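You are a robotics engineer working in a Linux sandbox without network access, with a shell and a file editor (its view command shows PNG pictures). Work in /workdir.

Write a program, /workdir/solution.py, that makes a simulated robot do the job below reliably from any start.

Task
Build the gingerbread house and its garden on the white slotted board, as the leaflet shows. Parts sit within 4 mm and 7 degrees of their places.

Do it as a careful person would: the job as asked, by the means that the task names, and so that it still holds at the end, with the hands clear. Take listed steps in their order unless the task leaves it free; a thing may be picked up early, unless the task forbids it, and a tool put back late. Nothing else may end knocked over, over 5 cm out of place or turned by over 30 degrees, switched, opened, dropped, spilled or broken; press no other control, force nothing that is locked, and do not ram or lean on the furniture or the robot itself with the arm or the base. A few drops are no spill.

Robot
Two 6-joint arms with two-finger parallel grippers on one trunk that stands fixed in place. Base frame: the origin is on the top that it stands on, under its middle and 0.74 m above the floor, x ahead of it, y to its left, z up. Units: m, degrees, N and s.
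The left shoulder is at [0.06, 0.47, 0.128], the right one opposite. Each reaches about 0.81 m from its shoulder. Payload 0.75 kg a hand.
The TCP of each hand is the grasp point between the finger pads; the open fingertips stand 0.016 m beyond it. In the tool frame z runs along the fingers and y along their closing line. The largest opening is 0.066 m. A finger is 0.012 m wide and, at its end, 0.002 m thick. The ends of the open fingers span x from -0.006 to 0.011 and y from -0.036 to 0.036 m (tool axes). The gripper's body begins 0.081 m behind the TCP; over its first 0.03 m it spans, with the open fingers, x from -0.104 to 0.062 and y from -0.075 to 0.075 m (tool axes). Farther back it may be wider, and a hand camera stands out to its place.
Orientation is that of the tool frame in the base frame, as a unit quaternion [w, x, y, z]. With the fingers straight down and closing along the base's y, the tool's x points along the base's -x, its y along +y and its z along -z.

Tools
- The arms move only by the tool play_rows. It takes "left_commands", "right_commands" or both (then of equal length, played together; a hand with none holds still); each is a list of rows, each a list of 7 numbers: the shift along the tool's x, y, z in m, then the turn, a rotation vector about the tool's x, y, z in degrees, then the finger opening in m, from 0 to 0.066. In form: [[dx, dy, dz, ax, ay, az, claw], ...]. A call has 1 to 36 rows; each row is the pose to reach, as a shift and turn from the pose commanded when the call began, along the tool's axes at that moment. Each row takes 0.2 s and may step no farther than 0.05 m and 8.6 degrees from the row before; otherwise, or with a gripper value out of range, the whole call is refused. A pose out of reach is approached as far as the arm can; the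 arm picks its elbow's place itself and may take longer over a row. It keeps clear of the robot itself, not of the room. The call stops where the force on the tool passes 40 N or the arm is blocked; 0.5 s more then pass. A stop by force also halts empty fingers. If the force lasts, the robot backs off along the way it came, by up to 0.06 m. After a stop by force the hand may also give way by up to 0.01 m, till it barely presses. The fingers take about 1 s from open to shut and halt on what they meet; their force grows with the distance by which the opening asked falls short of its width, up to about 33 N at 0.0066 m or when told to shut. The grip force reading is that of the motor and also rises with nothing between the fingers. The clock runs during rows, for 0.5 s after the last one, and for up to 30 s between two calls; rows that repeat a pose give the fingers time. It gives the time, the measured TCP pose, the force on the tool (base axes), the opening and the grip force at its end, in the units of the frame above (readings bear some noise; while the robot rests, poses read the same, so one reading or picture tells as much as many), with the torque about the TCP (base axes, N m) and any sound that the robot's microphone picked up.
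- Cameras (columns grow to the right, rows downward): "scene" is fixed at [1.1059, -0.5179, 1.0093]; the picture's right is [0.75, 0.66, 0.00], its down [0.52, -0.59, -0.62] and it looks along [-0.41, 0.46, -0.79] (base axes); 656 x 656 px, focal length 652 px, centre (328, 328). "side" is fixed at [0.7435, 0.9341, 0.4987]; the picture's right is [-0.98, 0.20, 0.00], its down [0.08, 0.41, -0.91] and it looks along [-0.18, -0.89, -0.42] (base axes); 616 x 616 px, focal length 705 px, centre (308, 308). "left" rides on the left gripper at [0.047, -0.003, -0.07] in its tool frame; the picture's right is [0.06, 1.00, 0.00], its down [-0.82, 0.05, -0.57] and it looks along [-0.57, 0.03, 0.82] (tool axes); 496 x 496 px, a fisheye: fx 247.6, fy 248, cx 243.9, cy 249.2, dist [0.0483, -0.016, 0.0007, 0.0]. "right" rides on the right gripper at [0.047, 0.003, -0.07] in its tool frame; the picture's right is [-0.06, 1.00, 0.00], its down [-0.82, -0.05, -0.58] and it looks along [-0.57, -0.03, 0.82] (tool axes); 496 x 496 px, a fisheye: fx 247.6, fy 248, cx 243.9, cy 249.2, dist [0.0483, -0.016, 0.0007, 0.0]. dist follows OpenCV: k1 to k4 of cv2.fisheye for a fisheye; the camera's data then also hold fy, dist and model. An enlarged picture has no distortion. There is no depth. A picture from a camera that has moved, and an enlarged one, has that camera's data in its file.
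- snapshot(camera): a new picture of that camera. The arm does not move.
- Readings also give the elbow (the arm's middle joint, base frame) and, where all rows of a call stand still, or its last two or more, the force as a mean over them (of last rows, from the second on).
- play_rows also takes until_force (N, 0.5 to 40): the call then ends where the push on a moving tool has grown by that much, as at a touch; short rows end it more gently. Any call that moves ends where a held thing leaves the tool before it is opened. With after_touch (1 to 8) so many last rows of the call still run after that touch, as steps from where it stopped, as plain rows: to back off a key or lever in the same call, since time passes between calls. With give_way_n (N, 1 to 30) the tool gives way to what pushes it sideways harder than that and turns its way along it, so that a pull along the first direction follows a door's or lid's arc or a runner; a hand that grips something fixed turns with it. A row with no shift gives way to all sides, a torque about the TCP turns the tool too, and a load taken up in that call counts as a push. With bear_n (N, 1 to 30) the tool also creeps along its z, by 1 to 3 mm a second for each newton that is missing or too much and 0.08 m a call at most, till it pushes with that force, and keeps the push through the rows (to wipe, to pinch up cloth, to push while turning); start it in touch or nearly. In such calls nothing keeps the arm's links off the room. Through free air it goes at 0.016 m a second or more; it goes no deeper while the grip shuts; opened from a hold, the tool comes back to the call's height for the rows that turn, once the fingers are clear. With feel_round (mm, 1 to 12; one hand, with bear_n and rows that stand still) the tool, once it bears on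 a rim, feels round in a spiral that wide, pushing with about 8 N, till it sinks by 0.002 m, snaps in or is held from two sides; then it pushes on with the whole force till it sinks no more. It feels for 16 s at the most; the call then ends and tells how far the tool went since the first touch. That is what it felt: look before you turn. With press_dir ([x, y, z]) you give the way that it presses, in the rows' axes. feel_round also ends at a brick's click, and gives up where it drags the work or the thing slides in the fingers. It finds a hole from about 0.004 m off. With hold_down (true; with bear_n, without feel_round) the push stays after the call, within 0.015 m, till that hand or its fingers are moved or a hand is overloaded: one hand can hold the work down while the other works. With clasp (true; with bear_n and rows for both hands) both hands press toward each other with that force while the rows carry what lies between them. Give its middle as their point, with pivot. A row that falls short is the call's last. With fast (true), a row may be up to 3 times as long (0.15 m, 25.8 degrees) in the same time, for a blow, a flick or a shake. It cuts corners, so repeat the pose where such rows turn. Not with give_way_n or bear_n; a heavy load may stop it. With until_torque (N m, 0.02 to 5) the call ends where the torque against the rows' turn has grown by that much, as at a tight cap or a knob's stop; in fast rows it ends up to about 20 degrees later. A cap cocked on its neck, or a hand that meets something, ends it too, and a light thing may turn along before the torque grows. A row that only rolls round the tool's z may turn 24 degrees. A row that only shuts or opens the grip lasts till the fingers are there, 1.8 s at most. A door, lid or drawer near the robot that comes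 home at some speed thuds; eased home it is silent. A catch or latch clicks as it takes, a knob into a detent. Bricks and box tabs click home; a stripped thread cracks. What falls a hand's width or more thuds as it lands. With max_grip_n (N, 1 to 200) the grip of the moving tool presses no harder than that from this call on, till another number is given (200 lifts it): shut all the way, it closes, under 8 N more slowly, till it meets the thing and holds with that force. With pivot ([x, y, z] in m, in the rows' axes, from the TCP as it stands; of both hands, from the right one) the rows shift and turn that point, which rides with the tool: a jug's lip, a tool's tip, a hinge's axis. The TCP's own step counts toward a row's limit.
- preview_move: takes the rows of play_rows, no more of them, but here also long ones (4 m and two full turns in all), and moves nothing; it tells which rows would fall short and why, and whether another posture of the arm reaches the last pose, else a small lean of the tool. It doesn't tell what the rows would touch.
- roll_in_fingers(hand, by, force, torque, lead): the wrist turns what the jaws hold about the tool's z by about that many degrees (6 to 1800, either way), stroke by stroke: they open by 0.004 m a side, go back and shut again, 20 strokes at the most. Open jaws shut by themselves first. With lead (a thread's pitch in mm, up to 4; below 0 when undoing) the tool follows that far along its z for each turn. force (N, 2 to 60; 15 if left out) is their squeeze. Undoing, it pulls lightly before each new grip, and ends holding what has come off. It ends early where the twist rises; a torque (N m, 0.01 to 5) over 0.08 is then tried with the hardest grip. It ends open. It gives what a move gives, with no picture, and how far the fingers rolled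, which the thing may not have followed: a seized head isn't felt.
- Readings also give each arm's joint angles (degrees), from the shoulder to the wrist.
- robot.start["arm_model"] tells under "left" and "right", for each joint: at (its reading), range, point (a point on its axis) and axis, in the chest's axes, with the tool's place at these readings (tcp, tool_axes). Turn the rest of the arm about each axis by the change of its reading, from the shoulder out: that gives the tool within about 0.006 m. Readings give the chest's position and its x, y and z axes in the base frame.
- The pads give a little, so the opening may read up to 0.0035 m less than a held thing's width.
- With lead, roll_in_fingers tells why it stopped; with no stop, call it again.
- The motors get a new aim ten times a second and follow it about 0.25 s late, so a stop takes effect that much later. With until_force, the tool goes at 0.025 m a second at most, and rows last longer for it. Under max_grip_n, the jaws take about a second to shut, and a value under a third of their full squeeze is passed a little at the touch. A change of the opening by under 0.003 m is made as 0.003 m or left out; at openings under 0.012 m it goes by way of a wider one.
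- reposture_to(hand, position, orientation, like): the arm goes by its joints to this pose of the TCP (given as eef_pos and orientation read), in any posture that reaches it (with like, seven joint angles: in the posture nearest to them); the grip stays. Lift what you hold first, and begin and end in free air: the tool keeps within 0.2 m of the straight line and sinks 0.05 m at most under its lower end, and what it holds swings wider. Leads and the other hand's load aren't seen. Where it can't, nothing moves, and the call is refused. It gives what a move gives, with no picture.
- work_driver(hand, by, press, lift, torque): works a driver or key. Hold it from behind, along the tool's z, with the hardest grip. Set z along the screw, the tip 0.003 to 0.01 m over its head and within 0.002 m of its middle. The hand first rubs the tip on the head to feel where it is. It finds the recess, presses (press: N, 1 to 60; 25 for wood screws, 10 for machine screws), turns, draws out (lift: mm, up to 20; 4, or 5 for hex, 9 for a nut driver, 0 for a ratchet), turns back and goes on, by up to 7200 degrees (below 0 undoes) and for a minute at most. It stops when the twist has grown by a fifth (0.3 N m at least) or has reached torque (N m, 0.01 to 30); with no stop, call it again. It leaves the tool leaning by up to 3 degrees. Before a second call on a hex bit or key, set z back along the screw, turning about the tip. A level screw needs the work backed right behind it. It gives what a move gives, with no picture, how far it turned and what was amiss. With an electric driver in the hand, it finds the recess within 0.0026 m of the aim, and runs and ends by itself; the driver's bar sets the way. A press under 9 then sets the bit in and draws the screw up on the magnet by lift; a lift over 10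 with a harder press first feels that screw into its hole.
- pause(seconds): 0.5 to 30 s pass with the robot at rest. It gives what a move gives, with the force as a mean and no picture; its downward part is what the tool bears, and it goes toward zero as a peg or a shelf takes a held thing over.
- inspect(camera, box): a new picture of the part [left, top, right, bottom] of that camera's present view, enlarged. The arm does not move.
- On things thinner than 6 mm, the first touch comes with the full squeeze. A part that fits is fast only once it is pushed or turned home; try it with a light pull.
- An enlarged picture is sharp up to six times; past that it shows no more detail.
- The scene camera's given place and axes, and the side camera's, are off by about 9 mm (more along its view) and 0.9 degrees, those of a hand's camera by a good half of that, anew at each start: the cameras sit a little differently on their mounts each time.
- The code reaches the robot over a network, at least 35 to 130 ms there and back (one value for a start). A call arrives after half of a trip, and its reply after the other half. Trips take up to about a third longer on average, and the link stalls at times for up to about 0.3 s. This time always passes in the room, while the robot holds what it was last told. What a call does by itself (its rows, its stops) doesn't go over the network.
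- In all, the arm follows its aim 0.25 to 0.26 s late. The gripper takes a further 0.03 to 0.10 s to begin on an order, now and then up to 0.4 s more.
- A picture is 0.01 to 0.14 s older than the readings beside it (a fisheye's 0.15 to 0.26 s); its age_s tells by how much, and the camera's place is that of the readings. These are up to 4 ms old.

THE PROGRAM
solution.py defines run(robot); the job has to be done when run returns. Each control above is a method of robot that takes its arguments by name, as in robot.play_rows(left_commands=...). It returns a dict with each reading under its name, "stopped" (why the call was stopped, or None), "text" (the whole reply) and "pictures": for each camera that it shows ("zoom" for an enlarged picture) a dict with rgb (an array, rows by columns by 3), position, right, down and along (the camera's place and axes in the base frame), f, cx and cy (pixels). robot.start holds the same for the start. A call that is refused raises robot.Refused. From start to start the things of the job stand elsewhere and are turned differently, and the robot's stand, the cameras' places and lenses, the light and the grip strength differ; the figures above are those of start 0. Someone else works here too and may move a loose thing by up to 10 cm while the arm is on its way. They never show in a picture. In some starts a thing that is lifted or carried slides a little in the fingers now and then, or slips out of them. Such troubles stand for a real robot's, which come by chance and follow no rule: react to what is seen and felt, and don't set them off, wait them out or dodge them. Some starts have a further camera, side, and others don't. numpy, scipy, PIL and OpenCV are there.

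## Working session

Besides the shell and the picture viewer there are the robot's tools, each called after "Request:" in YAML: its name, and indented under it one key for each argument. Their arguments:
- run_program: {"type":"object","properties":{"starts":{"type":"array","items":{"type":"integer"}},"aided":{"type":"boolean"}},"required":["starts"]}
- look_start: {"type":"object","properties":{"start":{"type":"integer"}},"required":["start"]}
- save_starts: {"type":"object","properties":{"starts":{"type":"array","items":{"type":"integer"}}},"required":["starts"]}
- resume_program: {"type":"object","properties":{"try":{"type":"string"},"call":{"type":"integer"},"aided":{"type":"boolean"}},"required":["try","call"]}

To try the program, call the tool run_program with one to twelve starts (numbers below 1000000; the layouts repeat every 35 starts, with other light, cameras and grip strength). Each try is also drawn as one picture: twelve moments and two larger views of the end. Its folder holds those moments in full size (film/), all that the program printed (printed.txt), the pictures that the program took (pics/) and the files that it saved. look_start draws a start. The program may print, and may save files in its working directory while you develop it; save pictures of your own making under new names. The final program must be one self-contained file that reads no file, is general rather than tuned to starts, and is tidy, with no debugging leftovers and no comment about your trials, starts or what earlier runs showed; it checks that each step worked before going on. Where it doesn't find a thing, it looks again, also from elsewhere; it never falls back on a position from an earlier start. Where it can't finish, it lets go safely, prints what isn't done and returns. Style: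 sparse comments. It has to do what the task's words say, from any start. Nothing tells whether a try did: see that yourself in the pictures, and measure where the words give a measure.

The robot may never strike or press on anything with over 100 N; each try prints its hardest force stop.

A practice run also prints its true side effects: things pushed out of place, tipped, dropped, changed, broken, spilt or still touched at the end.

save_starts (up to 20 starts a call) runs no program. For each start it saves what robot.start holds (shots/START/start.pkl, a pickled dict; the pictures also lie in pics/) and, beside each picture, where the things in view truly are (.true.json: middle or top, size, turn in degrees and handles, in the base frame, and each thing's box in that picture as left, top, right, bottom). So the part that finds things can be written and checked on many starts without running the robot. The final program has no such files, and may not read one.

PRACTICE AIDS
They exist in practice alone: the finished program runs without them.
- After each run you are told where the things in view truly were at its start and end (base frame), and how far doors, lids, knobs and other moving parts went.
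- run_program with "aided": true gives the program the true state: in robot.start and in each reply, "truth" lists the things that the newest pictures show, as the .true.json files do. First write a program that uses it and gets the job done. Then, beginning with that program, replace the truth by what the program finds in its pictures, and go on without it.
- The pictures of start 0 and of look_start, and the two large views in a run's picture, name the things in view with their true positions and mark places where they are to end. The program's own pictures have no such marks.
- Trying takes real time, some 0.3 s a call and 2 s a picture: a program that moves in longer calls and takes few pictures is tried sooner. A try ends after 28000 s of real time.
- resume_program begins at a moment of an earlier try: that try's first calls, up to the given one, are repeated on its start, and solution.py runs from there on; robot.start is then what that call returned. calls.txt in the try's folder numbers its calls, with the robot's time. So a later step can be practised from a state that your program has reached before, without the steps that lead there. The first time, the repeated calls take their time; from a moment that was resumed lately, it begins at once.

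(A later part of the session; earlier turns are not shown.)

```bash
cd /workdir && cat src/a_geom.py src/b_vision.py
```

```text
"""Builds the gingerbread house and its garden. Lengths are in mm, angles in radians."""
import functools
import itertools

import cv2
import numpy as np
from scipy.spatial import ConvexHull
from scipy.spatial.transform import Rotation

cv2.setNumThreads(1)
norm = np.linalg.norm
rad = np.radians
DEG = np.pi / 180
UP = np.array([0., 0, 1])


# ---------------------------------------------------------------- poses

def turn(axis, angle):
    i, j = ((1, 2), (2, 0), (0, 1))[axis]
    T = np.zeros(np.shape(angle) + (4, 4))
    T[..., axis, axis] = T[..., 3, 3] = 1
    T[..., i, i] = T[..., j, j] = np.cos(angle)
    T[..., j, i] = np.sin(angle)
    T[..., i, j] = -T[..., j, i]
    return T


def shift(x=0., y=0., z=0.):
    T = np.eye(4)
    T[:3, 3] = x, y, z
    return T


def at(x, y, z=0., yaw=0.):
    return shift(x, y, z) @ turn(2, rad(yaw))


def inv(T):
    I = np.zeros_like(T)
    I[..., :3, :3] = np.swapaxes(T[..., :3, :3], -1, -2)
    I[..., :3, 3:] = -I[..., :3, :3] @ T[..., :3, 3:]
    I[..., 3, 3] = 1
    return I


def apply(T, points):
    return np.asarray(points) @ np.swapaxes(T[..., :3, :3], -1, -2) + (T[:3, 3] if T.ndim == 2 else T[..., None, :3, 3])


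def from_twist(v):
    T = shift(*v[:3])
    T[:3, :3] = Rotation.from_rotvec(v[3:]).as_matrix()
    return T


def to_twist(T):
    return np.r_[T[:3, 3], Rotation.from_matrix(T[:3, :3]).as_rotvec()]


def about(point, T):
    return shift(*point) @ T @ shift(*-np.asarray(point, float))


def blend(A, B, k):
    return A @ from_twist(k * to_twist(inv(A) @ B))


def apart(A, B):
    v = to_twist(inv(A) @ B)
    return norm(v[:3]), norm(v[3:])


def unit(v):
    return v / np.maximum(norm(v, axis=-1, keepdims=True), 1e-12)


def wrap(a):
    return (a + np.pi) % (2 * np.pi) - np.pi


def spread(*sigma):
    """The covariance of a pose from its six deviations in mm and degrees."""
    return np.diag(np.square(np.multiply(sigma, [1, 1, 1, DEG, DEG, DEG])))


def adjoint(T):
    R = T[:3, :3]
    return np.block([[R, np.cross(T[:3, 3], R.T).T], [np.zeros((3, 3)), R]])


def yaw_of(T):
    return np.arctan2(T[1, 0], T[0, 0])


# ---------------------------------------------------------------- shapes

TEAL, WHITE, GINGER, GREEN, RED, PINK, BLUE, DARK, WOOD, CREAM, ANY = COLOURS = range(11)


class Shape:
    """A union of convex pieces, each given as (corner points, colour), with samples along its edges."""

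    def __init__(self, pieces, rims=(), ball=None, step=1.5, bevel=1., grain=4.):
        self.ball, self.bevel = ball, bevel
        self.pieces = [(np.array(p, float), ball[2] if c is None else c) for p, c in pieces]
        planes, edges = [], []
        for points, colour in pieces:
            faces, lines = self.facets(np.array(points, float))
            planes.append(faces)
            edges += [(*line, colour, False) for line in lines if colour is not None]
        for outline, z, colour in rims:
            for a, b in zip(outline, np.roll(outline, -1, 0)):
                edges.append((np.r_[a, z], np.r_[b, z], UP, unit(np.r_[a[1] - b[1], b[0] - a[0], 0]), colour, True))
        self.planes = np.vstack(planes).astype(np.float32)
        self.first = np.cumsum([0] + [len(p) for p in planes[:-1]])
        self.corners = np.vstack([p for p, _ in pieces]).astype(float)
        self.low, self.high = self.corners.min(0), self.corners.max(0)
        self.centre = (self.low + self.high) / 2
        self.radius = norm(self.corners - self.centre, axis=1).max()
        rows = []
        for a, b, n1, n2, colour, rim in edges:
            n = max(1, round(norm(b - a) / step))
            line = np.r_[unit(b - a), n1, n2, colour, rim, norm(b - a) / n]
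            rows.append(np.c_[a + np.outer((np.arange(n) + .5) / n, b - a), np.tile(line, (n, 1))])
        rows = np.vstack(rows)
        p, n1, n2 = rows[:, :3], rows[:, 6:9], rows[:, 9:12]
        buried = np.min([self.distance(p + .3 * unit(d)) for d in (n1 + n2, n1 - n2, n2 - n1)], 0) < 0
        self.edges = rows[~buried | (rows[:, 13] > 0)]
        cloud = np.vstack([self.corners, self.edges[self.edges[:, 13] == 0, :3]])
        self.cloud = cloud[np.unique(np.floor(cloud / grain + .31), axis=0, return_index=True)[1]]

    @staticmethod
    def facets(points):
        hull = ConvexHull(points)
        eq = hull.equations
        lines = []
        for i, neighbours in enumerate(hull.neighbors):
            for k, j in enumerate(neighbours):
                if i < j and eq[i, :3] @ eq[j, :3] < .9995:
                    a, b = points[np.delete(hull.simplices[i], k)]
                    lines.append((a, b, eq[i, :3], eq[j, :3]))
        return eq[np.unique(eq.round(3) + 0., axis=0, return_index=True)[1]], lines

    @functools.lru_cache(None)
    def skin(self, count):
        """Samples of the surface: point, normal, colour and area."""
        rows = []
        for points, colour in self.pieces:
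            hull = ConvexHull(points)
            for t, eq in zip(points[hull.simplices], hull.equations):
                rows.append(np.r_[t.ravel(), eq[:3], colour, norm(np.cross(t[1] - t[0], t[2] - t[0])) / 2])
        rows, i = np.array(rows), np.arange(count) + .5
        area = np.cumsum(rows[:, 13])
        rows = rows[np.searchsorted(area, i / count * area[-1])]
        a, b = i * .754878 % 1, i * .56984 % 1
        weights = np.c_[np.minimum(a, b), np.abs(a - b), 1 - np.maximum(a, b)]
        p = np.einsum('nk,nki->ni', weights, rows[:, :9].reshape(-1, 3, 3))
        return np.c_[p, rows[:, 9:13], np.full(count, area[-1] / count)][self.distance(p + .3 * rows[:, 9:12]) > 0]

    def heights(self, points):
        return points.astype(np.float32) @ self.planes[:, :3].T + self.planes[:, 3]

    def distance(self, points):
        return np.maximum.reduceat(self.heights(points), self.first, axis=-1).min(-1)

    def entry(self, points, eye, margin=0.):
        """For each piece, how far along the way from each point to the eye it is left (-1 if missed)."""
        b = self.heights(points) - margin
        slope = self.heights(eye) - margin - b
        t = -b / np.where(np.abs(slope) < 1e-6, 1e-6, slope)
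        enter = np.maximum.reduceat(np.where(slope <= -1e-6, t, 0), self.first, axis=1)
        leave = np.minimum.reduceat(np.where(slope > -1e-6, t, 1), self.first, axis=1)
        return np.where(np.maximum(enter, 0) < np.minimum(leave, 1), leave, -1)


def box(x, y, z):
    return list(itertools.product(*[(-v, v) if np.isscalar(v) else v for v in (x, y, z)]))


def arc(radius, z, first=-90, last=90):
    return [(radius * np.cos(a), z + radius * np.sin(a)) for a in rad(np.arange(first, last + 1, 15))]


def rod(radius, z0, z1):
    return [(x, y, z) for x, y in arc(radius, 0, 0, 345) for z in (z0, z1)]


def plate(colour, whole, paired=()):
    """An 8 mm biscuit from half outlines (x, z) that span its middle or stand on both sides of it."""
    pieces = [[(s * x, y, z) for x, z in half for s in (-1, 1) for y in (-4, 4)] for half in whole]
    pieces += [[(s * x, y, z) for x, z in half for y in (-4, 4)] for half in paired for s in (-1, 1)]
    return Shape([(p, colour) for p in pieces])


def lollipop(colour):
    ring = [(np.cos(a), np.sin(a)) for a in rad(np.arange(0, 360, 45))]
    ball = [(BALL * np.cos(e) * x, BALL * np.cos(e) * y, STICK + BALL * np.sin(e))
            for e in rad([-68, -23, 23, 68]) for x, y in ring]
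    return Shape([(rod(1.2, 0, 1) + rod(2.5, 2, STICK), WHITE), (ball, None)], ball=(np.array([0, 0, STICK]), BALL, colour))


def slotted(size, colour, seats, extra=()):
    rims = []
    for kind, T in seats:
        half = TAB.get(kind, 0) + .3
        if kind in TAB:
            rims.append((apply(T, [(-half, -4.3, 0), (half, -4.3, 0), (half, 4.3, 0), (-half, 4.3, 0)])[:, :2],
                         size[2], colour))
        elif not extra:
            rims.append((T[:2, 3] + np.array(arc(2.8, 0, 0, 345))[::2], size[2], colour))
    return Shape([(box(size[0] / 2, size[1] / 2, (5.5, size[2])), colour), *extra], rims, step=2., bevel=0., grain=8.)


BALL, STICK = 11., 51.5
LOLLIPOPS = {'blue lollipop': BLUE, 'red lollipop': RED, 'green lollipop': GREEN}
TAB = {'wall': 30, 'gable': 45, 'door': 14, 'ridge': 59, 'notched tree': 15, 'pointed tree': 15,
       'snowman': 13, 'man': 13, 'fence': 25}
BOARD_TOP, RACK_TOP, FLOOR = 20., 14., 6.
HOUSE = at(-20, 35, FLOOR, 90)
ROOF = turn(0, rad(40)) @ shift(0, 32, 0)

# The leaflet's steps in order: each part and its place on the board.
STEPS = [
    ('wall', at(-59, 35, FLOOR, 90)), ('wall', at(19, 35, FLOOR, 90)),
    ('gable', at(-20, 80, FLOOR)), ('gable', at(-20, -10, FLOOR)),
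    ('door', at(-20, -22.7, FLOOR)),
    ('roof', HOUSE @ shift(0, -55, 66.5) @ ROOF), ('roof', HOUSE @ at(0, 55, 66.5, 180) @ ROOF),
    ('ridge', HOUSE @ shift(z=86)), ('chimney', HOUSE @ shift(z=115)),
    ('notched tree', at(95, 55, FLOOR)), ('pointed tree', at(95, 55, BOARD_TOP, 90)),
    ('snowman', at(106, -22, FLOOR)), ('man', at(52, -32, FLOOR)),
    ('blue lollipop', at(-115, 50, FLOOR)), ('red lollipop', at(-52, -52, FLOOR)),
    ('green lollipop', at(10, -52, FLOOR)),
    ('fence', at(-123, -45, FLOOR, 90)), ('fence', at(-90, -84, FLOOR)),
    ('fence', at(35, -84, FLOOR)), ('fence', at(98, -84, FLOOR))]
BUILDING, GARDEN = range(9), range(9, 20)
BOARD_SEATS = [(k, T) for k, T in STEPS if T[2, 3] == FLOOR]
RACK_SEATS = {
    'house rack': [(k, at(x, y, 5, 90)) for k, x, y in (
        ('wall', -40, -88), ('wall', -100, 88), ('gable', -40, 55), ('gable', -100, -55),
        ('door', 18, -112), ('ridge', 18, 65))],
    'garden rack': [(k, at(x, y, 5, 90)) for k, x, y in (
        ('notched tree', -80, -55), ('pointed tree', -80, 55), ('fence', 28, -82), ('man', 28, 0),
        ('snowman', 28, 80), ('fence', 82, -82), ('fence', 82, 0), ('fence', 82, 82),
        ('green lollipop', -26, -75), ('blue lollipop', -26, 0), ('red lollipop', -26, 75))]}

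SHAPES = {
    'board': slotted((270, 200, BOARD_TOP), WHITE, BOARD_SEATS),
    'house rack': slotted((270, 280, RACK_TOP), TEAL, RACK_SEATS['house rack']),
    'garden rack': slotted((220, 240, RACK_TOP), TEAL, RACK_SEATS['garden rack'],
                           [(box((-34, -18), (y - 8, y + 8), (10, 22)), TEAL) for y in (-75, 0, 75)]),
    'leaflet': Shape([([(x, y, z) for y in (-209, 209) for x, z in ((0, 0), (-150, 262), (-160, 0))], WHITE)],
                     step=3., bevel=0., grain=12.),
    'wall': plate(GINGER, [[(30, 0), (30, 20)], [(40, 14.3), (40, 72)]]),
    'gable': plate(GINGER, [[(45, 0), (45, 60)], [(45, 50.3), (57.3, 59.7), (55, 66.5), (22.2, 94)]],
                   [[(4.5, 90), (4.5, 100), (7.5, 103), (11.5, 103), (27, 90)],
                    [(57.3, 59.7), (64.5, 68.8), (60.7, 72), (51.5, 63.1)]]),
    'door': plate(DARK, [[(14, 0)] + arc(14, 44, 0)]),
    'ridge': plate(GINGER, [[(59, 6.3), (59, 38)], [(38, 0), (40, 2), (40, 10)]],
                   [[(52, 0), (50, 2), (50, 10), (59, 10), (59, 0)],
                    [(12.5, 30), (12.5, 40), (14.5, 42), (59, 42), (59, 30)]]),
    'notched tree': plate(GREEN, [[(15, 0), (15, 30)], [(30.5, 22), (17.3, 48.3)]],
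                          [[(4.5, 44), (25.5, 44), (14, 65.7), (4.5, 65.7)],
                           [(4.5, 60), (18.5, 65.7), (8.5, 83.5), (6.5, 83.5), (4.5, 81.5)]]),
    'pointed tree': plate(GREEN, [[(23.1, 35.3), (14.3, 52.5)], [(18.5, 52.5), (0, 82)]],
                          [[(6.5, 0), (4.5, 2), (4.5, 12), (15, 12), (15, 0)],
                           [(4.5, 8.5), (31, 8.5), (17.1, 35.3), (4.5, 35.3)],
                           [(4.5, 30.7), (25.5, 30.7), (20.7, 40), (4.5, 40)]]),
    'snowman': plate(CREAM, [[(13, 0), (13, 20)], arc(17, 29), arc(11, 53)]),
    'man': plate(GINGER, [[(13, 0), (13, 17), (8, 31)], [(8, 25), (8, 50)], [(8, 37.5), (19, 40), (21, 44), (19.5, 48), (8, 48.5)], arc(9.2, 57)]),
    'fence': plate(GINGER, [[(25, 0), (25, 36.5)]],
                   [[(x - 6.25, 36.5), (x, 43), (x + 6.25, 36.5), (x, 30)] for x in (6.25, 18.75)]),
    'roof': Shape([(box(59, 31.5, (0, 6)), GINGER), (rod(11, 4, 23.4), PINK)]),
    'chimney': Shape([(box(11, 11, (9, 28)), RED), (box(11, (4.5, 11), (0, 12)), RED),
                      (box(11, (-11, -4.5), (0, 12)), RED), (box(12, 12, (28, 33)), WHITE)]),
    **{kind: lollipop(colour) for kind, colour in LOLLIPOPS.items()}}


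def section(x0, x1, y0, y1, z):
    return box((x0, x1), (y0, y1), (z,))


# The gripper in its tool frame; the finger is the one on the +y side, shut.
KNUCKLE = section(-16.8, 17.3, 4.5, 20.6, -28)
FINGER_TIP = section(-1.2, 8.5, .1, 1.8, 15.5) + KNUCKLE
FINGER_ROOT = KNUCKLE + section(-21, 29, 6.2, 26, -44) + section(-24, 29, 7.7, 26, -58) + section(-16, 24, 8, 26, -78)
FINGERS = [Shape([(np.array(p) * [1, side, 1], DARK) for p in (FINGER_TIP, FINGER_ROOT)], bevel=0.) for side in (1, -1)]
TIPS = [Shape([(np.array(FINGER_TIP) * [1, side, 1], DARK)], step=.7, bevel=0.) for side in (1, -1)]
for tip in TIPS:
    tip.edges = tip.edges[tip.edges[:, 2] > -24]
PALM = [Shape([(box(*size), DARK)], step=8., grain=8.) for size in (
    ((46, 66), 8, (-88, -66)), ((-14, 26), 75, (-105, -73)), ((-28, 37), 27, (-215, -88)),
    ((-104, -50), 24, (-140, -92)), ((-50, -28), 15, (-135, -110)))]
LINKS = [Shape([(box(*size), DARK)], step=15., grain=15.) for size in (((-80, 25), 40, (0, 330)), (28, 35, (-20, 310)))]
PAD = np.array([3.7, 0, 12])
SIGHT = unit(PAD - [47, 0, -70])


class Body:
    """A thing, a tool or a camera, posed in the frame of its parent."""

    def __init__(self, kind, T, parent=None, shape=None):
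        self.kind, self.parent, self.shape = kind, parent, shape or SHAPES.get(kind)
        self.pivot = np.zeros(3) if self.shape is None else self.shape.centre
        self.T, self.cov, self.margin = T, np.zeros((6, 6)), .5

    @property
    def T(self):
        return self.rel if self.parent is None else self.parent.T @ self.rel

    @T.setter
    def T(self, T):
        self.rel = T if self.parent is None else inv(self.parent.T) @ T

    @property
    def centre(self):
        return apply(self.T, self.shape.centre)

    def attach(self, parent):
        T, self.parent = self.T, parent
        self.T = T

    def doubt(self, *sigma, frame=None):
        A = np.eye(6) if frame is None else adjoint(inv(self.T @ shift(*self.pivot)) @ frame)
        self.cov = self.cov + A @ spread(*sigma) @ A.T

    def frozen(self):
        twin = Body(self.kind, self.T, None, self.shape)
        twin.margin = self.margin
        return twin

    def line(self):
        return [self] + ([] if self.parent is None else self.parent.line())

    def distance(self, points):
        return self.shape.distance(apply(inv(self.T), points))


# ---------------------------------------------------------------- vision

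# Colour clusters: class, then mean and spread of log(R/G), log(B/G) and log brightness.
CLUSTERS = [
    (TEAL, -.26, -.24, 4.8, .06, .06, .4), (TEAL, -.25, -.3, 3.8, .09, .1, .45),
    (WHITE, .02, -.19, 5.35, .04, .08, .17), (WHITE, .07, -.31, 4.8, .045, .09, .4),
< truncated lines 345-410 >
...= cv2.split(log)
            features = r - g, b - g, (r + g + b) / 3
            like = np.zeros((len(COLOURS),) + r.shape, np.float32)
            for c, *numbers in CLUSTERS:
                d = 1 + sum(np.square((x - m) / s) for x, m, s in zip(features, numbers, numbers[3:])) / 5
                like[c] += 1 / (np.square(np.square(d)) * np.float32(np.prod(numbers[3:]) ** .5))
            total = like[:CREAM].sum(0) + 1e-3
            like[CREAM] /= like[CREAM] + total / 2
            like[:CREAM] /= total
            like[ANY] = 1
            self.maps = {(c, 0): m for c, m in enumerate(like)}
        if (colour, blur) not in self.maps:
            self.maps[colour, blur] = cv2.GaussianBlur(self.maps[colour, 0], (0, 0), blur)
        return self.maps[colour, blur]

    def freeze(self):
        self.camera, self.shade = self.camera.frozen(), [body.frozen() for body in self.shade]
        return self

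    def shaded(self):
        u = np.stack(np.meshgrid(*[np.arange(2., n, 4) for n in self.size]), -1)
        points = self.camera.T[:3, 3] + self.rays(u).reshape(-1, 3) * max(self.camera.T[2, 3] * 1.3, 200)
        mask = self.hidden(points, []).reshape(u.shape[:2]).astype(np.uint8)
        return cv2.resize(mask, tuple(self.size), interpolation=cv2.INTER_NEAREST)

    def hidden(self, points, blockers, owner=None):
        eye = self.camera.T[:3, 3]
        ray = points - eye
        length = norm(ray, axis=1)
        out = np.zeros(len(points), bool)
        for body in blockers + self.shade:
            margin = 0 if body is owner else body.margin
            c = body.centre - eye
            along = np.clip(ray @ c / length, 0, length)
            near = np.flatnonzero(~out & (norm(ray * (along / length)[:, None] - c, axis=1) < body.shape.radius + margin))
            if len(near):
                I = inv(body.T)
                out[near] = body.shape.entry(apply(I, points[near]), apply(I, eye), margin).max(1) >= 0
        return out

    def edges(self, body, blockers, spacing):
        """Visible edge samples in the body's frame: point, direction, outward, colour, is outline."""
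        shape, T = body.shape, body.T
        eye = apply(inv(T), self.camera.T[:3, 3])
        e = shape.edges
        sight = unit(eye - e[:, :3])
        f1, f2 = np.sum(sight * e[:, 6:9], 1), np.sum(sight * e[:, 9:12], 1)
        rim = e[:, 13] > 0
        outline = np.where(rim, f1 > .15, (f1 > 0) != (f2 > 0))
        crease = (np.minimum(f1, f2) > .12) & (np.sum(e[:, 6:9] * e[:, 9:12], 1) < .8) & ~rim
        outward = np.where(rim[:, None], e[:, 9:12], unit(e[:, 6:9] + e[:, 9:12]))
        across = unit(np.cross(e[:, 3:6], sight))
        across *= np.sign(np.sum(across * outward, 1))[:, None]
        rounding = across - (e[:, 6:9] + e[:, 9:12]) / (1 + np.sum(e[:, 6:9] * e[:, 9:12], 1))[:, None]
        rows = np.c_[e[:, :3] + shape.bevel * rounding * outline[:, None], e[:, 3:6], outward, e[:, 12], outline, e[:, 14],
                     unit(e[:, 6:9] + e[:, 9:12] * ~rim[:, None]) * (.25 + shape.bevel * outline[:, None])]
        rows = rows[outline | crease]
        if shape.ball:
            centre, radius, colour = shape.ball
            rows[:, 9] = ANY
            axis, d = unit(eye - centre), norm(eye - centre)
            a = unit(np.cross(axis, [.3, .5, .8]))
            ring = np.array([np.cos(t) * a + np.sin(t) * np.cross(axis, a) for t in np.arange(48) * np.pi / 24])
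            out = ring * np.sqrt(max(1 - (radius / d) ** 2, 0)) + axis * radius / d
            rows = np.vstack([rows, np.c_[centre + radius * out, np.cross(axis, ring), out,
                                          np.tile([colour, 1, radius * np.pi / 24], (48, 1)), out * .5]])
        p = apply(T, rows[:, :3])
        u = self.project(p)
        pixels = norm(self.project(p + rows[:, 3:6] @ T[:3, :3].T * .1) - u, axis=1) * 10 * rows[:, 11]
        keep = self.inside(u) & ((np.arange(len(u)) * .618034) % 1 < pixels / spacing)
        rows = rows[keep]
        return rows[~self.hidden(apply(T, rows[:, :3] + rows[:, 12:15]), blockers, body), :11]


class Fit:
    """Moves the free bodies so that the edges of the shown ones match the pictures.

    free maps each body to the covariance of its pose about its pivot.
    """

    def __init__(self, views, shown, free, blockers, spacing=4.):
        self.views, self.shown, self.blockers, self.spacing = views, shown, blockers, spacing
        self.free = list(free)
        self.start, self.turned = [body.rel for body in free], [np.eye(4) for _ in free]
        self.root = np.zeros((6 * len(free),) * 2)
        for i, cov in enumerate(free.values()):
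            values, axes = np.linalg.eigh(cov)
            self.root[6 * i:6 * i + 6, 6 * i:6 * i + 6] = axes * np.sqrt(np.maximum(values, 0))
        self.root = self.root[:, norm(self.root, axis=0) > 1e-5]
        self.x = np.zeros(self.root.shape[1])
        self.cov = np.eye(len(self.x))
        self.tally = {}
        self.sample()

    def sample(self):
        self.sets = [(view, body, rows) for view in self.views for body in self.shown
                     for rows in [view.edges(body, self.blockers, self.spacing)] if len(rows)]

    def set(self, x, chosen=slice(None)):
        self.x = self.x.copy()
        self.x[chosen] = x
        for body, rel, v, turned in zip(self.free, self.start, (self.root @ self.x).reshape(-1, 6), self.turned):
            body.rel = rel @ about(body.pivot, from_twist(v)) @ turned

    def linear(self):
        """Pixels, outward normals, pixel Jacobians and pixels per mm of all samples."""
        out = []
        for view, body, rows in self.sets:
            T = body.T
            p = apply(T, rows[:, :3])
            u = view.project(p[:, None] + np.r_[np.zeros((1, 3)), np.eye(3) * .05])
            u, dp = u[:, 0], (u[:, 1:] - u[:, :1]).transpose(0, 2, 1) * 20
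            t = unit(np.einsum('nij,nj->ni', dp, rows[:, 3:6] @ T[:3, :3].T))
            n = t[:, ::-1] * [1, -1]
            n *= np.where(np.einsum('ni,nij,nj->n', n, dp, rows[:, 6:9] @ T[:3, :3].T) < 0, -1, 1)[:, None]
            J = np.zeros((len(p), 2, len(self.root)))
            for i, node in enumerate(self.free):
                sign = (node in body.line()) - (node in view.camera.line())
                if sign:
                    N = node.T
                    d = dp @ N[:3, :3] * sign
                    J[..., 6 * i:6 * i + 3] = d
                    J[..., 6 * i + 3:6 * i + 6] = np.cross((apply(inv(N), p) - node.pivot)[:, None], d)
            out.append((u, n, J @ self.root, norm(dp, axis=(1, 2)) / 1.41))
        return [np.concatenate(part) for part in zip(*out)]

    def groups(self, shown):
        """Indices of the outline samples of each view and colour."""
        found, first = {}, 0
        for view, body, rows in self.sets:
            for colour in np.unique(rows[:, 9]).astype(int) if body in shown else ():
                index = first + np.flatnonzero((rows[:, 9] == colour) & (rows[:, 10] > 0))
                found[view, colour] = np.r_[found.get((view, colour), index[:0]), index]
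            first += len(rows)
        return {key: index for key, index in found.items() if len(index)}

    def search(self, moved=None, shown=None, tries=240):
        """Coarse stage: a shrinking random search for the pose whose outlines enclose the right colours."""
        rng = np.random.default_rng(len(self.x))
        chosen = np.flatnonzero(np.abs(self.root[np.repeat([b in (moved or self.free) for b in self.free], 6)]).sum(0))
        block = np.ix_(chosen, chosen)
        mean, cov, one = self.x[chosen], self.cov[block], np.eye(len(chosen))
        for stage in range(15):
            if stage % 4 == 0:
                if stage:
                    self.set(mean, chosen)
                    self.sample()
                base, groups = mean, self.groups(shown or self.shown)
                if not groups:
                    return self
                u, n, J, _ = self.linear()
                stride = 1 + sum(map(len, groups.values())) // 260
                groups, J = {key: index[::stride] for key, index in groups.items()}, J[..., chosen]
                Jn = np.einsum('ni,nid->nd', n, J)[np.concatenate(list(groups.values()))]
            width = np.sqrt(np.mean(np.sum(Jn @ cov * Jn, 1)))
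            if width < (.7 if stage else 1.5):
                break
            blur = int(2 ** np.clip(np.round(np.log2(width * .3)), 0, 3))
            x = mean + rng.standard_normal((tries, len(mean))) @ np.linalg.cholesky(cov + 1e-9 * one).T
            x[0] = mean
            score = -.4 * np.sum(x * x, 1)
            for (view, colour), index in groups.items():
                w = u[index] + np.einsum('nid,kd->kni', J[index], x - base, optimize=True)
                image, d = view.colour(colour, blur), n[index] * blur * 1.6
                score += (lookup(image, w - d) - lookup(image, w + d)).sum(1) * stride
            best = x[np.argsort(-score)[:tries // 10]]
            weights = np.linspace(1, .1, len(best))
            step = best - mean
            mean = np.average(best, 0, weights)
            cov = .25 * cov + .6 * np.cov(best.T, aweights=weights).reshape(cov.shape) + .1 * step.T @ step / len(best)
        if stage:
            self.set(mean, chosen)
            self.cov[block] = np.linalg.inv(np.linalg.inv(9 * cov + 1e-9 * one) + one)
            self.sample()
        return self

    def aim(self, part, doubt):
        """Turns a lollipop about its ball until its stick lies on a bar, which may be lighter or darker than its ground."""
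        a, b = np.meshgrid(*[np.arange(-.5, .5, .018)] * 2)
        turns = about((0, 0, STICK), turn(0, a.ravel()) @ turn(1, b.ravel()))
        poses, ball = part.T @ turns, apply(part.T, (0, 0, STICK))
        axis = apply(poses, np.outer(np.linspace(2.5, STICK - BALL, 14), UP))
        score = -2 * (a * a + b * b).ravel() / doubt ** 2
        for view in self.views:
            eye = view.camera.T[:3, 3]
            sight = unit(axis - eye)
            side = unit(np.cross(sight, poses[:, None, :3, 2]))
            onward = np.cross(sight[:, :1], side[:, :1])

            def step(points, way):
                u = view.project(points[:, :, None] + way[:, :, None] * [[1.5], [3.6]])
                change = norm(np.diff(lookup(view.tone, u), axis=2)[:, :, 0], axis=-1)
                return change / (change + 12)

            seen = view.inside(view.project(axis)) & (norm(np.cross(sight, ball - eye), axis=-1) > BALL + 1)
            seen[seen] = ~view.hidden(axis[seen], [body for body in self.blockers if body is not part])
            bar = np.minimum(step(axis, side), step(axis, -side)) - .3
            bar[:, :1] += 3 * (step(axis[:, :1], onward) - .4)
            score += np.sum(bar * seen, 1)
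        log('   aim', score.max(), np.degrees([a.ravel()[score.argmax()], b.ravel()[score.argmax()]]), level=2)  #D
        i = self.free.index(part)
        self.turned[i] = self.turned[i] @ turns[score.argmax()]
        self.set(self.x)
        self.sample()

    def refine(self, rounds=5):
        """Fine stage: pairs each sample with a nearby colour step and solves for the poses."""
        reach = np.arange(-7, 8.)
        for k in range(rounds):
            if not self.sets:
                return self
            if k == 2:
                self.sample()
                if not self.sets:
                    return self
            u, n, J, scale = self.linear()
            J = np.einsum('ni,nid->nd', n, J)
            w = u[:, None] + reach[:, None] * n[:, None]
            side = (n[:, ::-1] * [1, -1])[:, None]
            profile, first = np.zeros(w.shape[:2] + (3,), np.float32), 0
            for view, _, rows in self.sets:
                i = slice(first, first + len(rows))
                profile[i] = sum(lookup(view.tone, w[i] + s * side[i]) for s in (-1, 0, 1)) / 3
                first += len(rows)
            slope = norm(profile[:, 2:] - profile[:, :-2], axis=2)
            a, b, c = slope[:, :-2], slope[:, 1:-1], slope[:, 2:]
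            offset = reach[2:-2] + np.clip(.5 * (a - c) / np.minimum(a - 2 * b + c, -1e-6), -.5, .5)
            strength = np.where((b > a) & (b >= c) & (b > 7), b / (b + 25), 0)
            outline = np.zeros(len(u), bool)
            for (view, colour), index in self.groups(self.shown).items():
                like = lookup(view.colour(colour), w[index])
                strength[index] *= np.clip(.45 + like[:, :-4] - .7 * like[:, 4:], .12, 1.2)
                outline[index] = True
            noise = np.hypot(.45, .15 * scale) * np.where(outline, 1, 1.6)
            width = np.hypot(noise * 1.6, np.sqrt(np.sum(J @ self.cov * J, 1)) + 2 * .4 ** k)
            merit = strength / (1 + (offset / width[:, None]) ** 2) ** 1.5
            pick = merit.argmax(1)
            r, sure = offset[np.arange(len(u)), pick], strength[np.arange(len(u)), pick]
            x = self.x
            for j in range(4):
                miss = (r - J @ (x - self.x)) / np.hypot(noise * 1.5, width * .5 ** j)
                weight = np.minimum(sure * 2, 1) / (1 + miss ** 2) ** 2 / noise ** 2 * self.spacing / 12
                information = J.T * weight @ J
                x = np.linalg.solve(information + np.eye(len(x)), J.T * weight @ (r + J @ self.x))
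            hit = (sure > .1) & (np.abs(r - J @ (x - self.x)) < 2 * noise)
            self.cov = np.linalg.inv(information + np.eye(len(x)))
            self.set(x)
        self.tally, first = {}, 0
        for view, body, rows in self.sets:
            i = slice(first, first + len(rows))
            self.tally[view, body] = outline[i].sum(), (hit & outline)[i].sum(), np.sum((hit * np.minimum(sure * 3, 1))[i] - .3)
            first += len(rows)
        self.residual = u, n, r, hit  #D
        return self

    def count(self, bodies, views=None):
        """The outline samples in view, those of them that were found, and the support by all edges."""
        return np.sum([self.tally.get((view, body), (0, 0, 0)) for view in views or self.views for body in bodies], 0)

    def seen(self, *bodies, views=None):
        return self.count(bodies, views)[0]

    def share(self, *bodies, views=None):
        """The part of these bodies' visible outlines that was found in the pictures."""
        return self.count(bodies, views)[1] / (self.seen(*bodies, views=views) + 3)

    def agreement(self, *bodies):
        """Like share, but the picture that agrees least counts as much as all together."""
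        shares = [self.share(*bodies, views=[v]) for v in self.views if self.seen(*bodies, views=[v]) > 25]
        return (self.share(*bodies) + min(shares + [self.share(*bodies)])) / 2

    def covariance(self, body):
        root = self.root[6 * self.free.index(body):][:6]
        return root @ self.cov @ root.T

    def undo(self):
        for body, rel in zip(self.free, self.start):
            body.rel = rel
```

```bash
cd /workdir && sed -n 1,80p src/b_vision.py; cat src/c_find.py
```

```text
# ---------------------------------------------------------------- vision

# Colour clusters: class, then mean and spread of log(R/G), log(B/G) and log brightness.
CLUSTERS = [
    (TEAL, -.26, -.24, 4.8, .06, .06, .4), (TEAL, -.25, -.3, 3.8, .09, .1, .45),
    (WHITE, .02, -.19, 5.35, .04, .08, .17), (WHITE, .07, -.31, 4.8, .045, .09, .4),
    (GINGER, .6, -1.17, 3.35, .09, .22, .3), (GINGER, .53, -.97, 4.4, .09, .19, .33), (GINGER, .44, -.75, 4.1, .08, .13, .55),
    (GREEN, -.38, -1.13, 3.5, .17, .24, .45), (GREEN, -.58, -1.0, 4.3, .14, .2, .4), (GREEN, -.18, -.75, 4.0, .11, .17, .55),
    (RED, .9, -.72, 3.4, .11, .14, .5), (RED, 1.22, -.62, 4.15, .17, .18, .5),
    (PINK, .5, -.15, 5.15, .13, .06, .17), (PINK, .75, -.35, 4.5, .1, .14, .33), (BLUE, -.45, .17, 4.4, .18, .12, .5),
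    (DARK, .4, -.55, 2.65, .18, .2, .3), (DARK, .1, -.28, 3.1, .12, .15, .5),
    (WOOD, .23, -.45, 4.75, .05, .07, .3), (WOOD, .21, -.52, 4.0, .07, .11, .4), (CREAM, .13, -.41, 4.85, .055, .05, .35)]


def lookup(image, u):
    flat = u.reshape(-1, 2).astype(np.float32)
    rows = -(-len(flat) // 1024)
    grid = np.resize(flat, (rows, 1024, 2))
    values = cv2.remap(image, grid, None, cv2.INTER_LINEAR, borderMode=cv2.BORDER_REPLICATE)
    return values.reshape(rows * 1024, -1)[:len(flat)].reshape(u.shape[:-1] + image.shape[2:])


def camera_pose(picture):
    T = shift(*np.array(picture['position']) * 1000)
    T[:3, :3] = Rotation.from_matrix(np.c_[picture['right'], picture['down'], picture['along']]).as_matrix()
    return T


class View:
    """A picture with its lens, the body that stands for its camera, and the parts of the robot that block it."""

    def __init__(self, picture, camera, shade=()):
        self.camera, self.shade = camera, list(shade)
        self.rgb = np.asarray(picture['rgb'], np.float32)
        self.size = np.array(self.rgb.shape[1::-1])
        self.f = np.array([picture['f'], picture.get('fy', picture['f'])])
        self.c = np.array([picture['cx'], picture['cy']]) - .5
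        self.dist = picture['dist'] if picture.get('model') == 'fisheye' else None
        self.tone = np.sqrt(cv2.GaussianBlur(self.rgb, (0, 0), .5) + 4) * 16
        self.maps = {}

    def project(self, points):
        p = apply(inv(self.camera.T), points)
        if self.dist is None:
            return p[..., :2] / np.maximum(p[..., 2:], 1e-3) * self.f + self.c
        r = norm(p[..., :2], axis=-1, keepdims=True) + 1e-9
        a = np.arctan2(r, p[..., 2:])
        a = np.minimum(a, 1.6)
        return p[..., :2] / r * a * np.polyval([*self.dist[::-1], 1], a * a) * self.f + self.c

    def rays(self, u):
        m = (np.asarray(u, float) - self.c) / self.f
        if self.dist is not None:
            a = r = norm(m, axis=-1, keepdims=True) + 1e-9
            for _ in range(5):
                a = r / np.polyval([*self.dist[::-1], 1], a * a)
            m = m / r * np.tan(np.minimum(a, 1.5))
        return unit(np.concatenate([m, np.ones_like(m[..., :1])], -1)) @ self.camera.T[:3, :3].T

    def on_plane(self, u, z):
        eye, d = self.camera.T[:3, 3], self.rays(u)
        return eye + d * (z - eye[2]) / np.minimum(d[..., 2:], -1e-3)

    def inside(self, u, border=4):
        ok = np.all((u > border) & (u < self.size - 1 - border), -1)
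        return ok if self.dist is None else ok & (norm((u - self.c) / self.f, axis=-1) < 1.07)

    def colour(self, colour, blur=0):
        """How much each pixel looks like this colour class."""
        if not self.maps:
            log = np.log(cv2.GaussianBlur(self.rgb, (0, 0), .6) + 6)
            r, g, b = cv2.split(log)
            features = r - g, b - g, (r + g + b) / 3
            like = np.zeros((len(COLOURS),) + r.shape, np.float32)
            for c, *numbers in CLUSTERS:
                d = 1 + sum(np.square((x - m) / s) for x, m, s in zip(features, numbers, numbers[3:])) / 5
                like[c] += 1 / (np.square(np.square(d)) * np.float32(np.prod(numbers[3:]) ** .5))
            total = like[:CREAM].sum(0) + 1e-3


# ---------------------------------------------------------------- finding things anywhere

BASES = ('board', 'house rack', 'garden rack')
REGION = np.array([(130, -700), (790, 720)])


def rests(kind):
    """The attitudes in which a thing may be found."""
    if kind in TAB:
        return [np.eye(4), turn(0, rad(90))]
    if kind in LOLLIPOPS:
        return [turn(1, rad(a)) for a in (0, 25, 45, 60, 72, 81, 90, 100, 115, 135)]
    if kind == 'chimney':
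        return [np.eye(4), turn(0, rad(90)), turn(1, rad(90)), turn(0, np.pi)]
    return [np.eye(4), turn(0, rad(140)), turn(1, rad(160))] if kind == 'roof' else [np.eye(4)]


def gaps(shape, poses, others):
    """Clearance between a shape at each of these poses and the other bodies or the table."""
    p = apply(poses, shape.cloud[::1 + len(shape.cloud) // 60])
    least = apply(poses, shape.corners)[..., 2].min(1)
    centres = apply(poses, shape.centre[None])[:, 0]
    for other in others:
        near = other.distance(centres) < shape.radius + 5
        if near.any():
            least[near] = np.minimum(least[near], other.distance(p[near]).min(1))
    return least


class Evidence:
    """For each colour, where a picture shows it although no known thing accounts for it."""

    def __init__(self, view, known):
        self.view, self.maps = view, {}
        size = tuple(view.size[::-1])
        self.taken, self.covered = np.zeros((len(COLOURS),) + size, np.uint8), view.shaded.copy()
        for body in known:
            for points, colour in body.shape.pieces:
                flat = body.kind in BASES + ('leaflet',)
                u = view.project(apply(body.T, body.shape.cloud if flat and len(body.shape.pieces) == 1 else points))
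                hull = cv2.convexHull(np.clip(u, -9000, 9000).round().astype(np.int32))
                for image in (list(self.taken) if body.kind == 'leaflet' else [self.taken[colour]]) + [self.covered] * (not flat):
                    cv2.fillConvexPoly(image, hull, 1)
                    cv2.polylines(image, [hull], True, 1, 3)

    def map(self, colour):
        if colour not in self.maps:
            like = self.view.colour(colour)
            self.maps[colour] = like * (1 - self.taken[colour]) - .6 * (1 - like) * (1 - self.covered)
        return self.maps[colour]

    def peaks(self, colour, radius, count):
        """Pixels at the middle of the strongest blobs of about this size (mm) over the table."""
        view = self.view
        u = np.stack(np.meshgrid(*[np.arange(0, n, 2.) for n in view.size]), -1)
        p = view.on_plane(u, 20)
        size = radius * view.f[0] / 2 / norm(p - view.camera.T[:3, 3], axis=-1)
        valid = view.inside(u, 1) & np.all((p[..., :2] > REGION[0]) & (p[..., :2] < REGION[1]), -1)
        level = np.clip(np.round(np.log2(size * .6) * 2), 0, 9)
        small, value = np.maximum(self.map(colour), 0)[::2, ::2] * valid, np.zeros(valid.shape)
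        for k in np.unique(level[valid]):
            value[valid & (level == k)] = cv2.GaussianBlur(small, (0, 0), 2 ** (k / 2))[valid & (level == k)]
        found = []
        while len(found) < count and value.max() > .1:
            i = np.unravel_index(value.argmax(), value.shape)
            found.append(u[i])
            value[norm(u - u[i], axis=-1) < 2.4 * size[i]] = 0
        return found

    def score(self, poses, skin):
        """The area of the right colour, less that of a wrong one, and the area in view."""
        p = apply(poses, skin[:, :3])
        normal = skin[:, 3:6] @ np.swapaxes(poses[:, :3, :3], 1, 2)
        u = self.view.project(p)
        area = np.maximum(np.sum(normal * unit(self.view.camera.T[:3, 3] - p), -1), 0) * skin[:, 7] * self.view.inside(u, 1)
        total = 0
        for colour in np.unique(skin[:, 6]).astype(int):
            i = skin[:, 6] == colour
            total = total + np.sum(area[:, i] * lookup(self.map(colour), u[:, i]), 1)
        return np.array([total, area.sum(1)])


def colour_match(body, views, known):
    score, area = sum(Evidence(view, known).score(body.T[None], body.shape.skin(700)) for view in views)
    return score[0] / (area[0] + 1)


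def propose(kind, views, known, count=3):
    """Poses in which a thing of this kind would explain the pictures, best first, each with its quality."""
    shape, rng = SHAPES[kind], np.random.default_rng(0)
    large = kind in BASES + ('leaflet',)
    evidence = [Evidence(view, known) for view in views]
    middle = shape.ball[0] if shape.ball else shape.centre
    key, radius = shape.ball[:0:-1] if shape.ball else (shape.pieces[0][1], shape.radius * .5)
    skins = [shape.skin(n) for n in (120, 700)]
    for k, T in RACK_SEATS.get(kind, ()):
        if k in TAB:
            skins = [np.vstack([s, np.c_[apply(T, t[:, :3]), t[:, 3:6] @ T[:3, :3].T, t[:, 6:]]])
                     for s, t in zip(skins, (SHAPES[k].skin(14), SHAPES[k].skin(50)))]
    solid = [b for b in known if b.kind in SHAPES]

    def merit(poses, skin, lawful=True):
        score, area = sum(e.score(poses, skin) for e in evidence)
        if lawful and not large:
            score = score - area * np.minimum(.04 * np.maximum(np.abs(gaps(shape, poses, solid)) - 1.5, 0), .6)
        return score, score / (area + 1)

    attitudes = np.array([turn(2, a) @ R for R in rests(kind) for a in rad(np.arange(0, 360, 12))])
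    offsets = apply(attitudes, middle[None])[:, 0]
    heights = offsets[:, 2] - apply(attitudes, shape.corners)[..., 2].min(1)
    levels, stray = ([0, 5, 14, 20, 28], 0) if shape.ball else ([0] * 60, .45) if large else ([0, 14, 20] * 5, .4)
    seeds, spots = [], []
    for e in evidence:
        for u in e.peaks(key, radius, 3):
            spot = e.view.on_plane(u, 20)
            if any(norm(spot - s) < .6 * radius for s in spots):
                continue
            spots.append(spot)
            poses = np.tile(attitudes, (len(levels), 1, 1))
            z = np.add.outer(levels, heights).reshape(-1, 1)
            poses[:, :3, 3] = e.view.on_plane(u[None], z) - np.tile(offsets, (len(levels), 1))
            poses[:, :2, 3] += rng.standard_normal((len(poses), 2)) * radius * stray
            poses = poses[np.argsort(-merit(poses, skins[0], False)[0])[:120]]
            score = merit(poses, skins[1])[0]
            for _ in range(4 if large else 2):
                seeds.append((score.max(), poses[score.argmax()]))
                score[np.sum(poses[:, :3, :3] * seeds[-1][1][:3, :3], (1, 2)) > 2.6] = -np.inf
    found = []
    for _, T in sorted(seeds, key=lambda s: -s[0])[:2 * count + 2]:
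        width = np.array([radius * .2, radius * .2, 3 * (not large), .1 * (not large), .1 * (not large), .15])
        for k in range(7):
            v = rng.standard_normal((50, 6)) * width * .68 ** k
            v[0] = 0
            c = apply(T, middle)
            moves = np.tile(np.eye(4), (len(v), 1, 1))
            moves[:, :3, :3] = Rotation.from_rotvec(v[:, 3:]).as_matrix()
            moves[:, :3, 3] = c + v[:, :3] - moves[:, :3, :3] @ c
            score, quality = merit(moves @ T, skins[1])
            T = moves[score.argmax()] @ T
        found.append((score.max(), quality[score.argmax()], T))
    return [(T, quality) for _, quality, T in sorted(found, key=lambda f: -f[0])[:count]]
```

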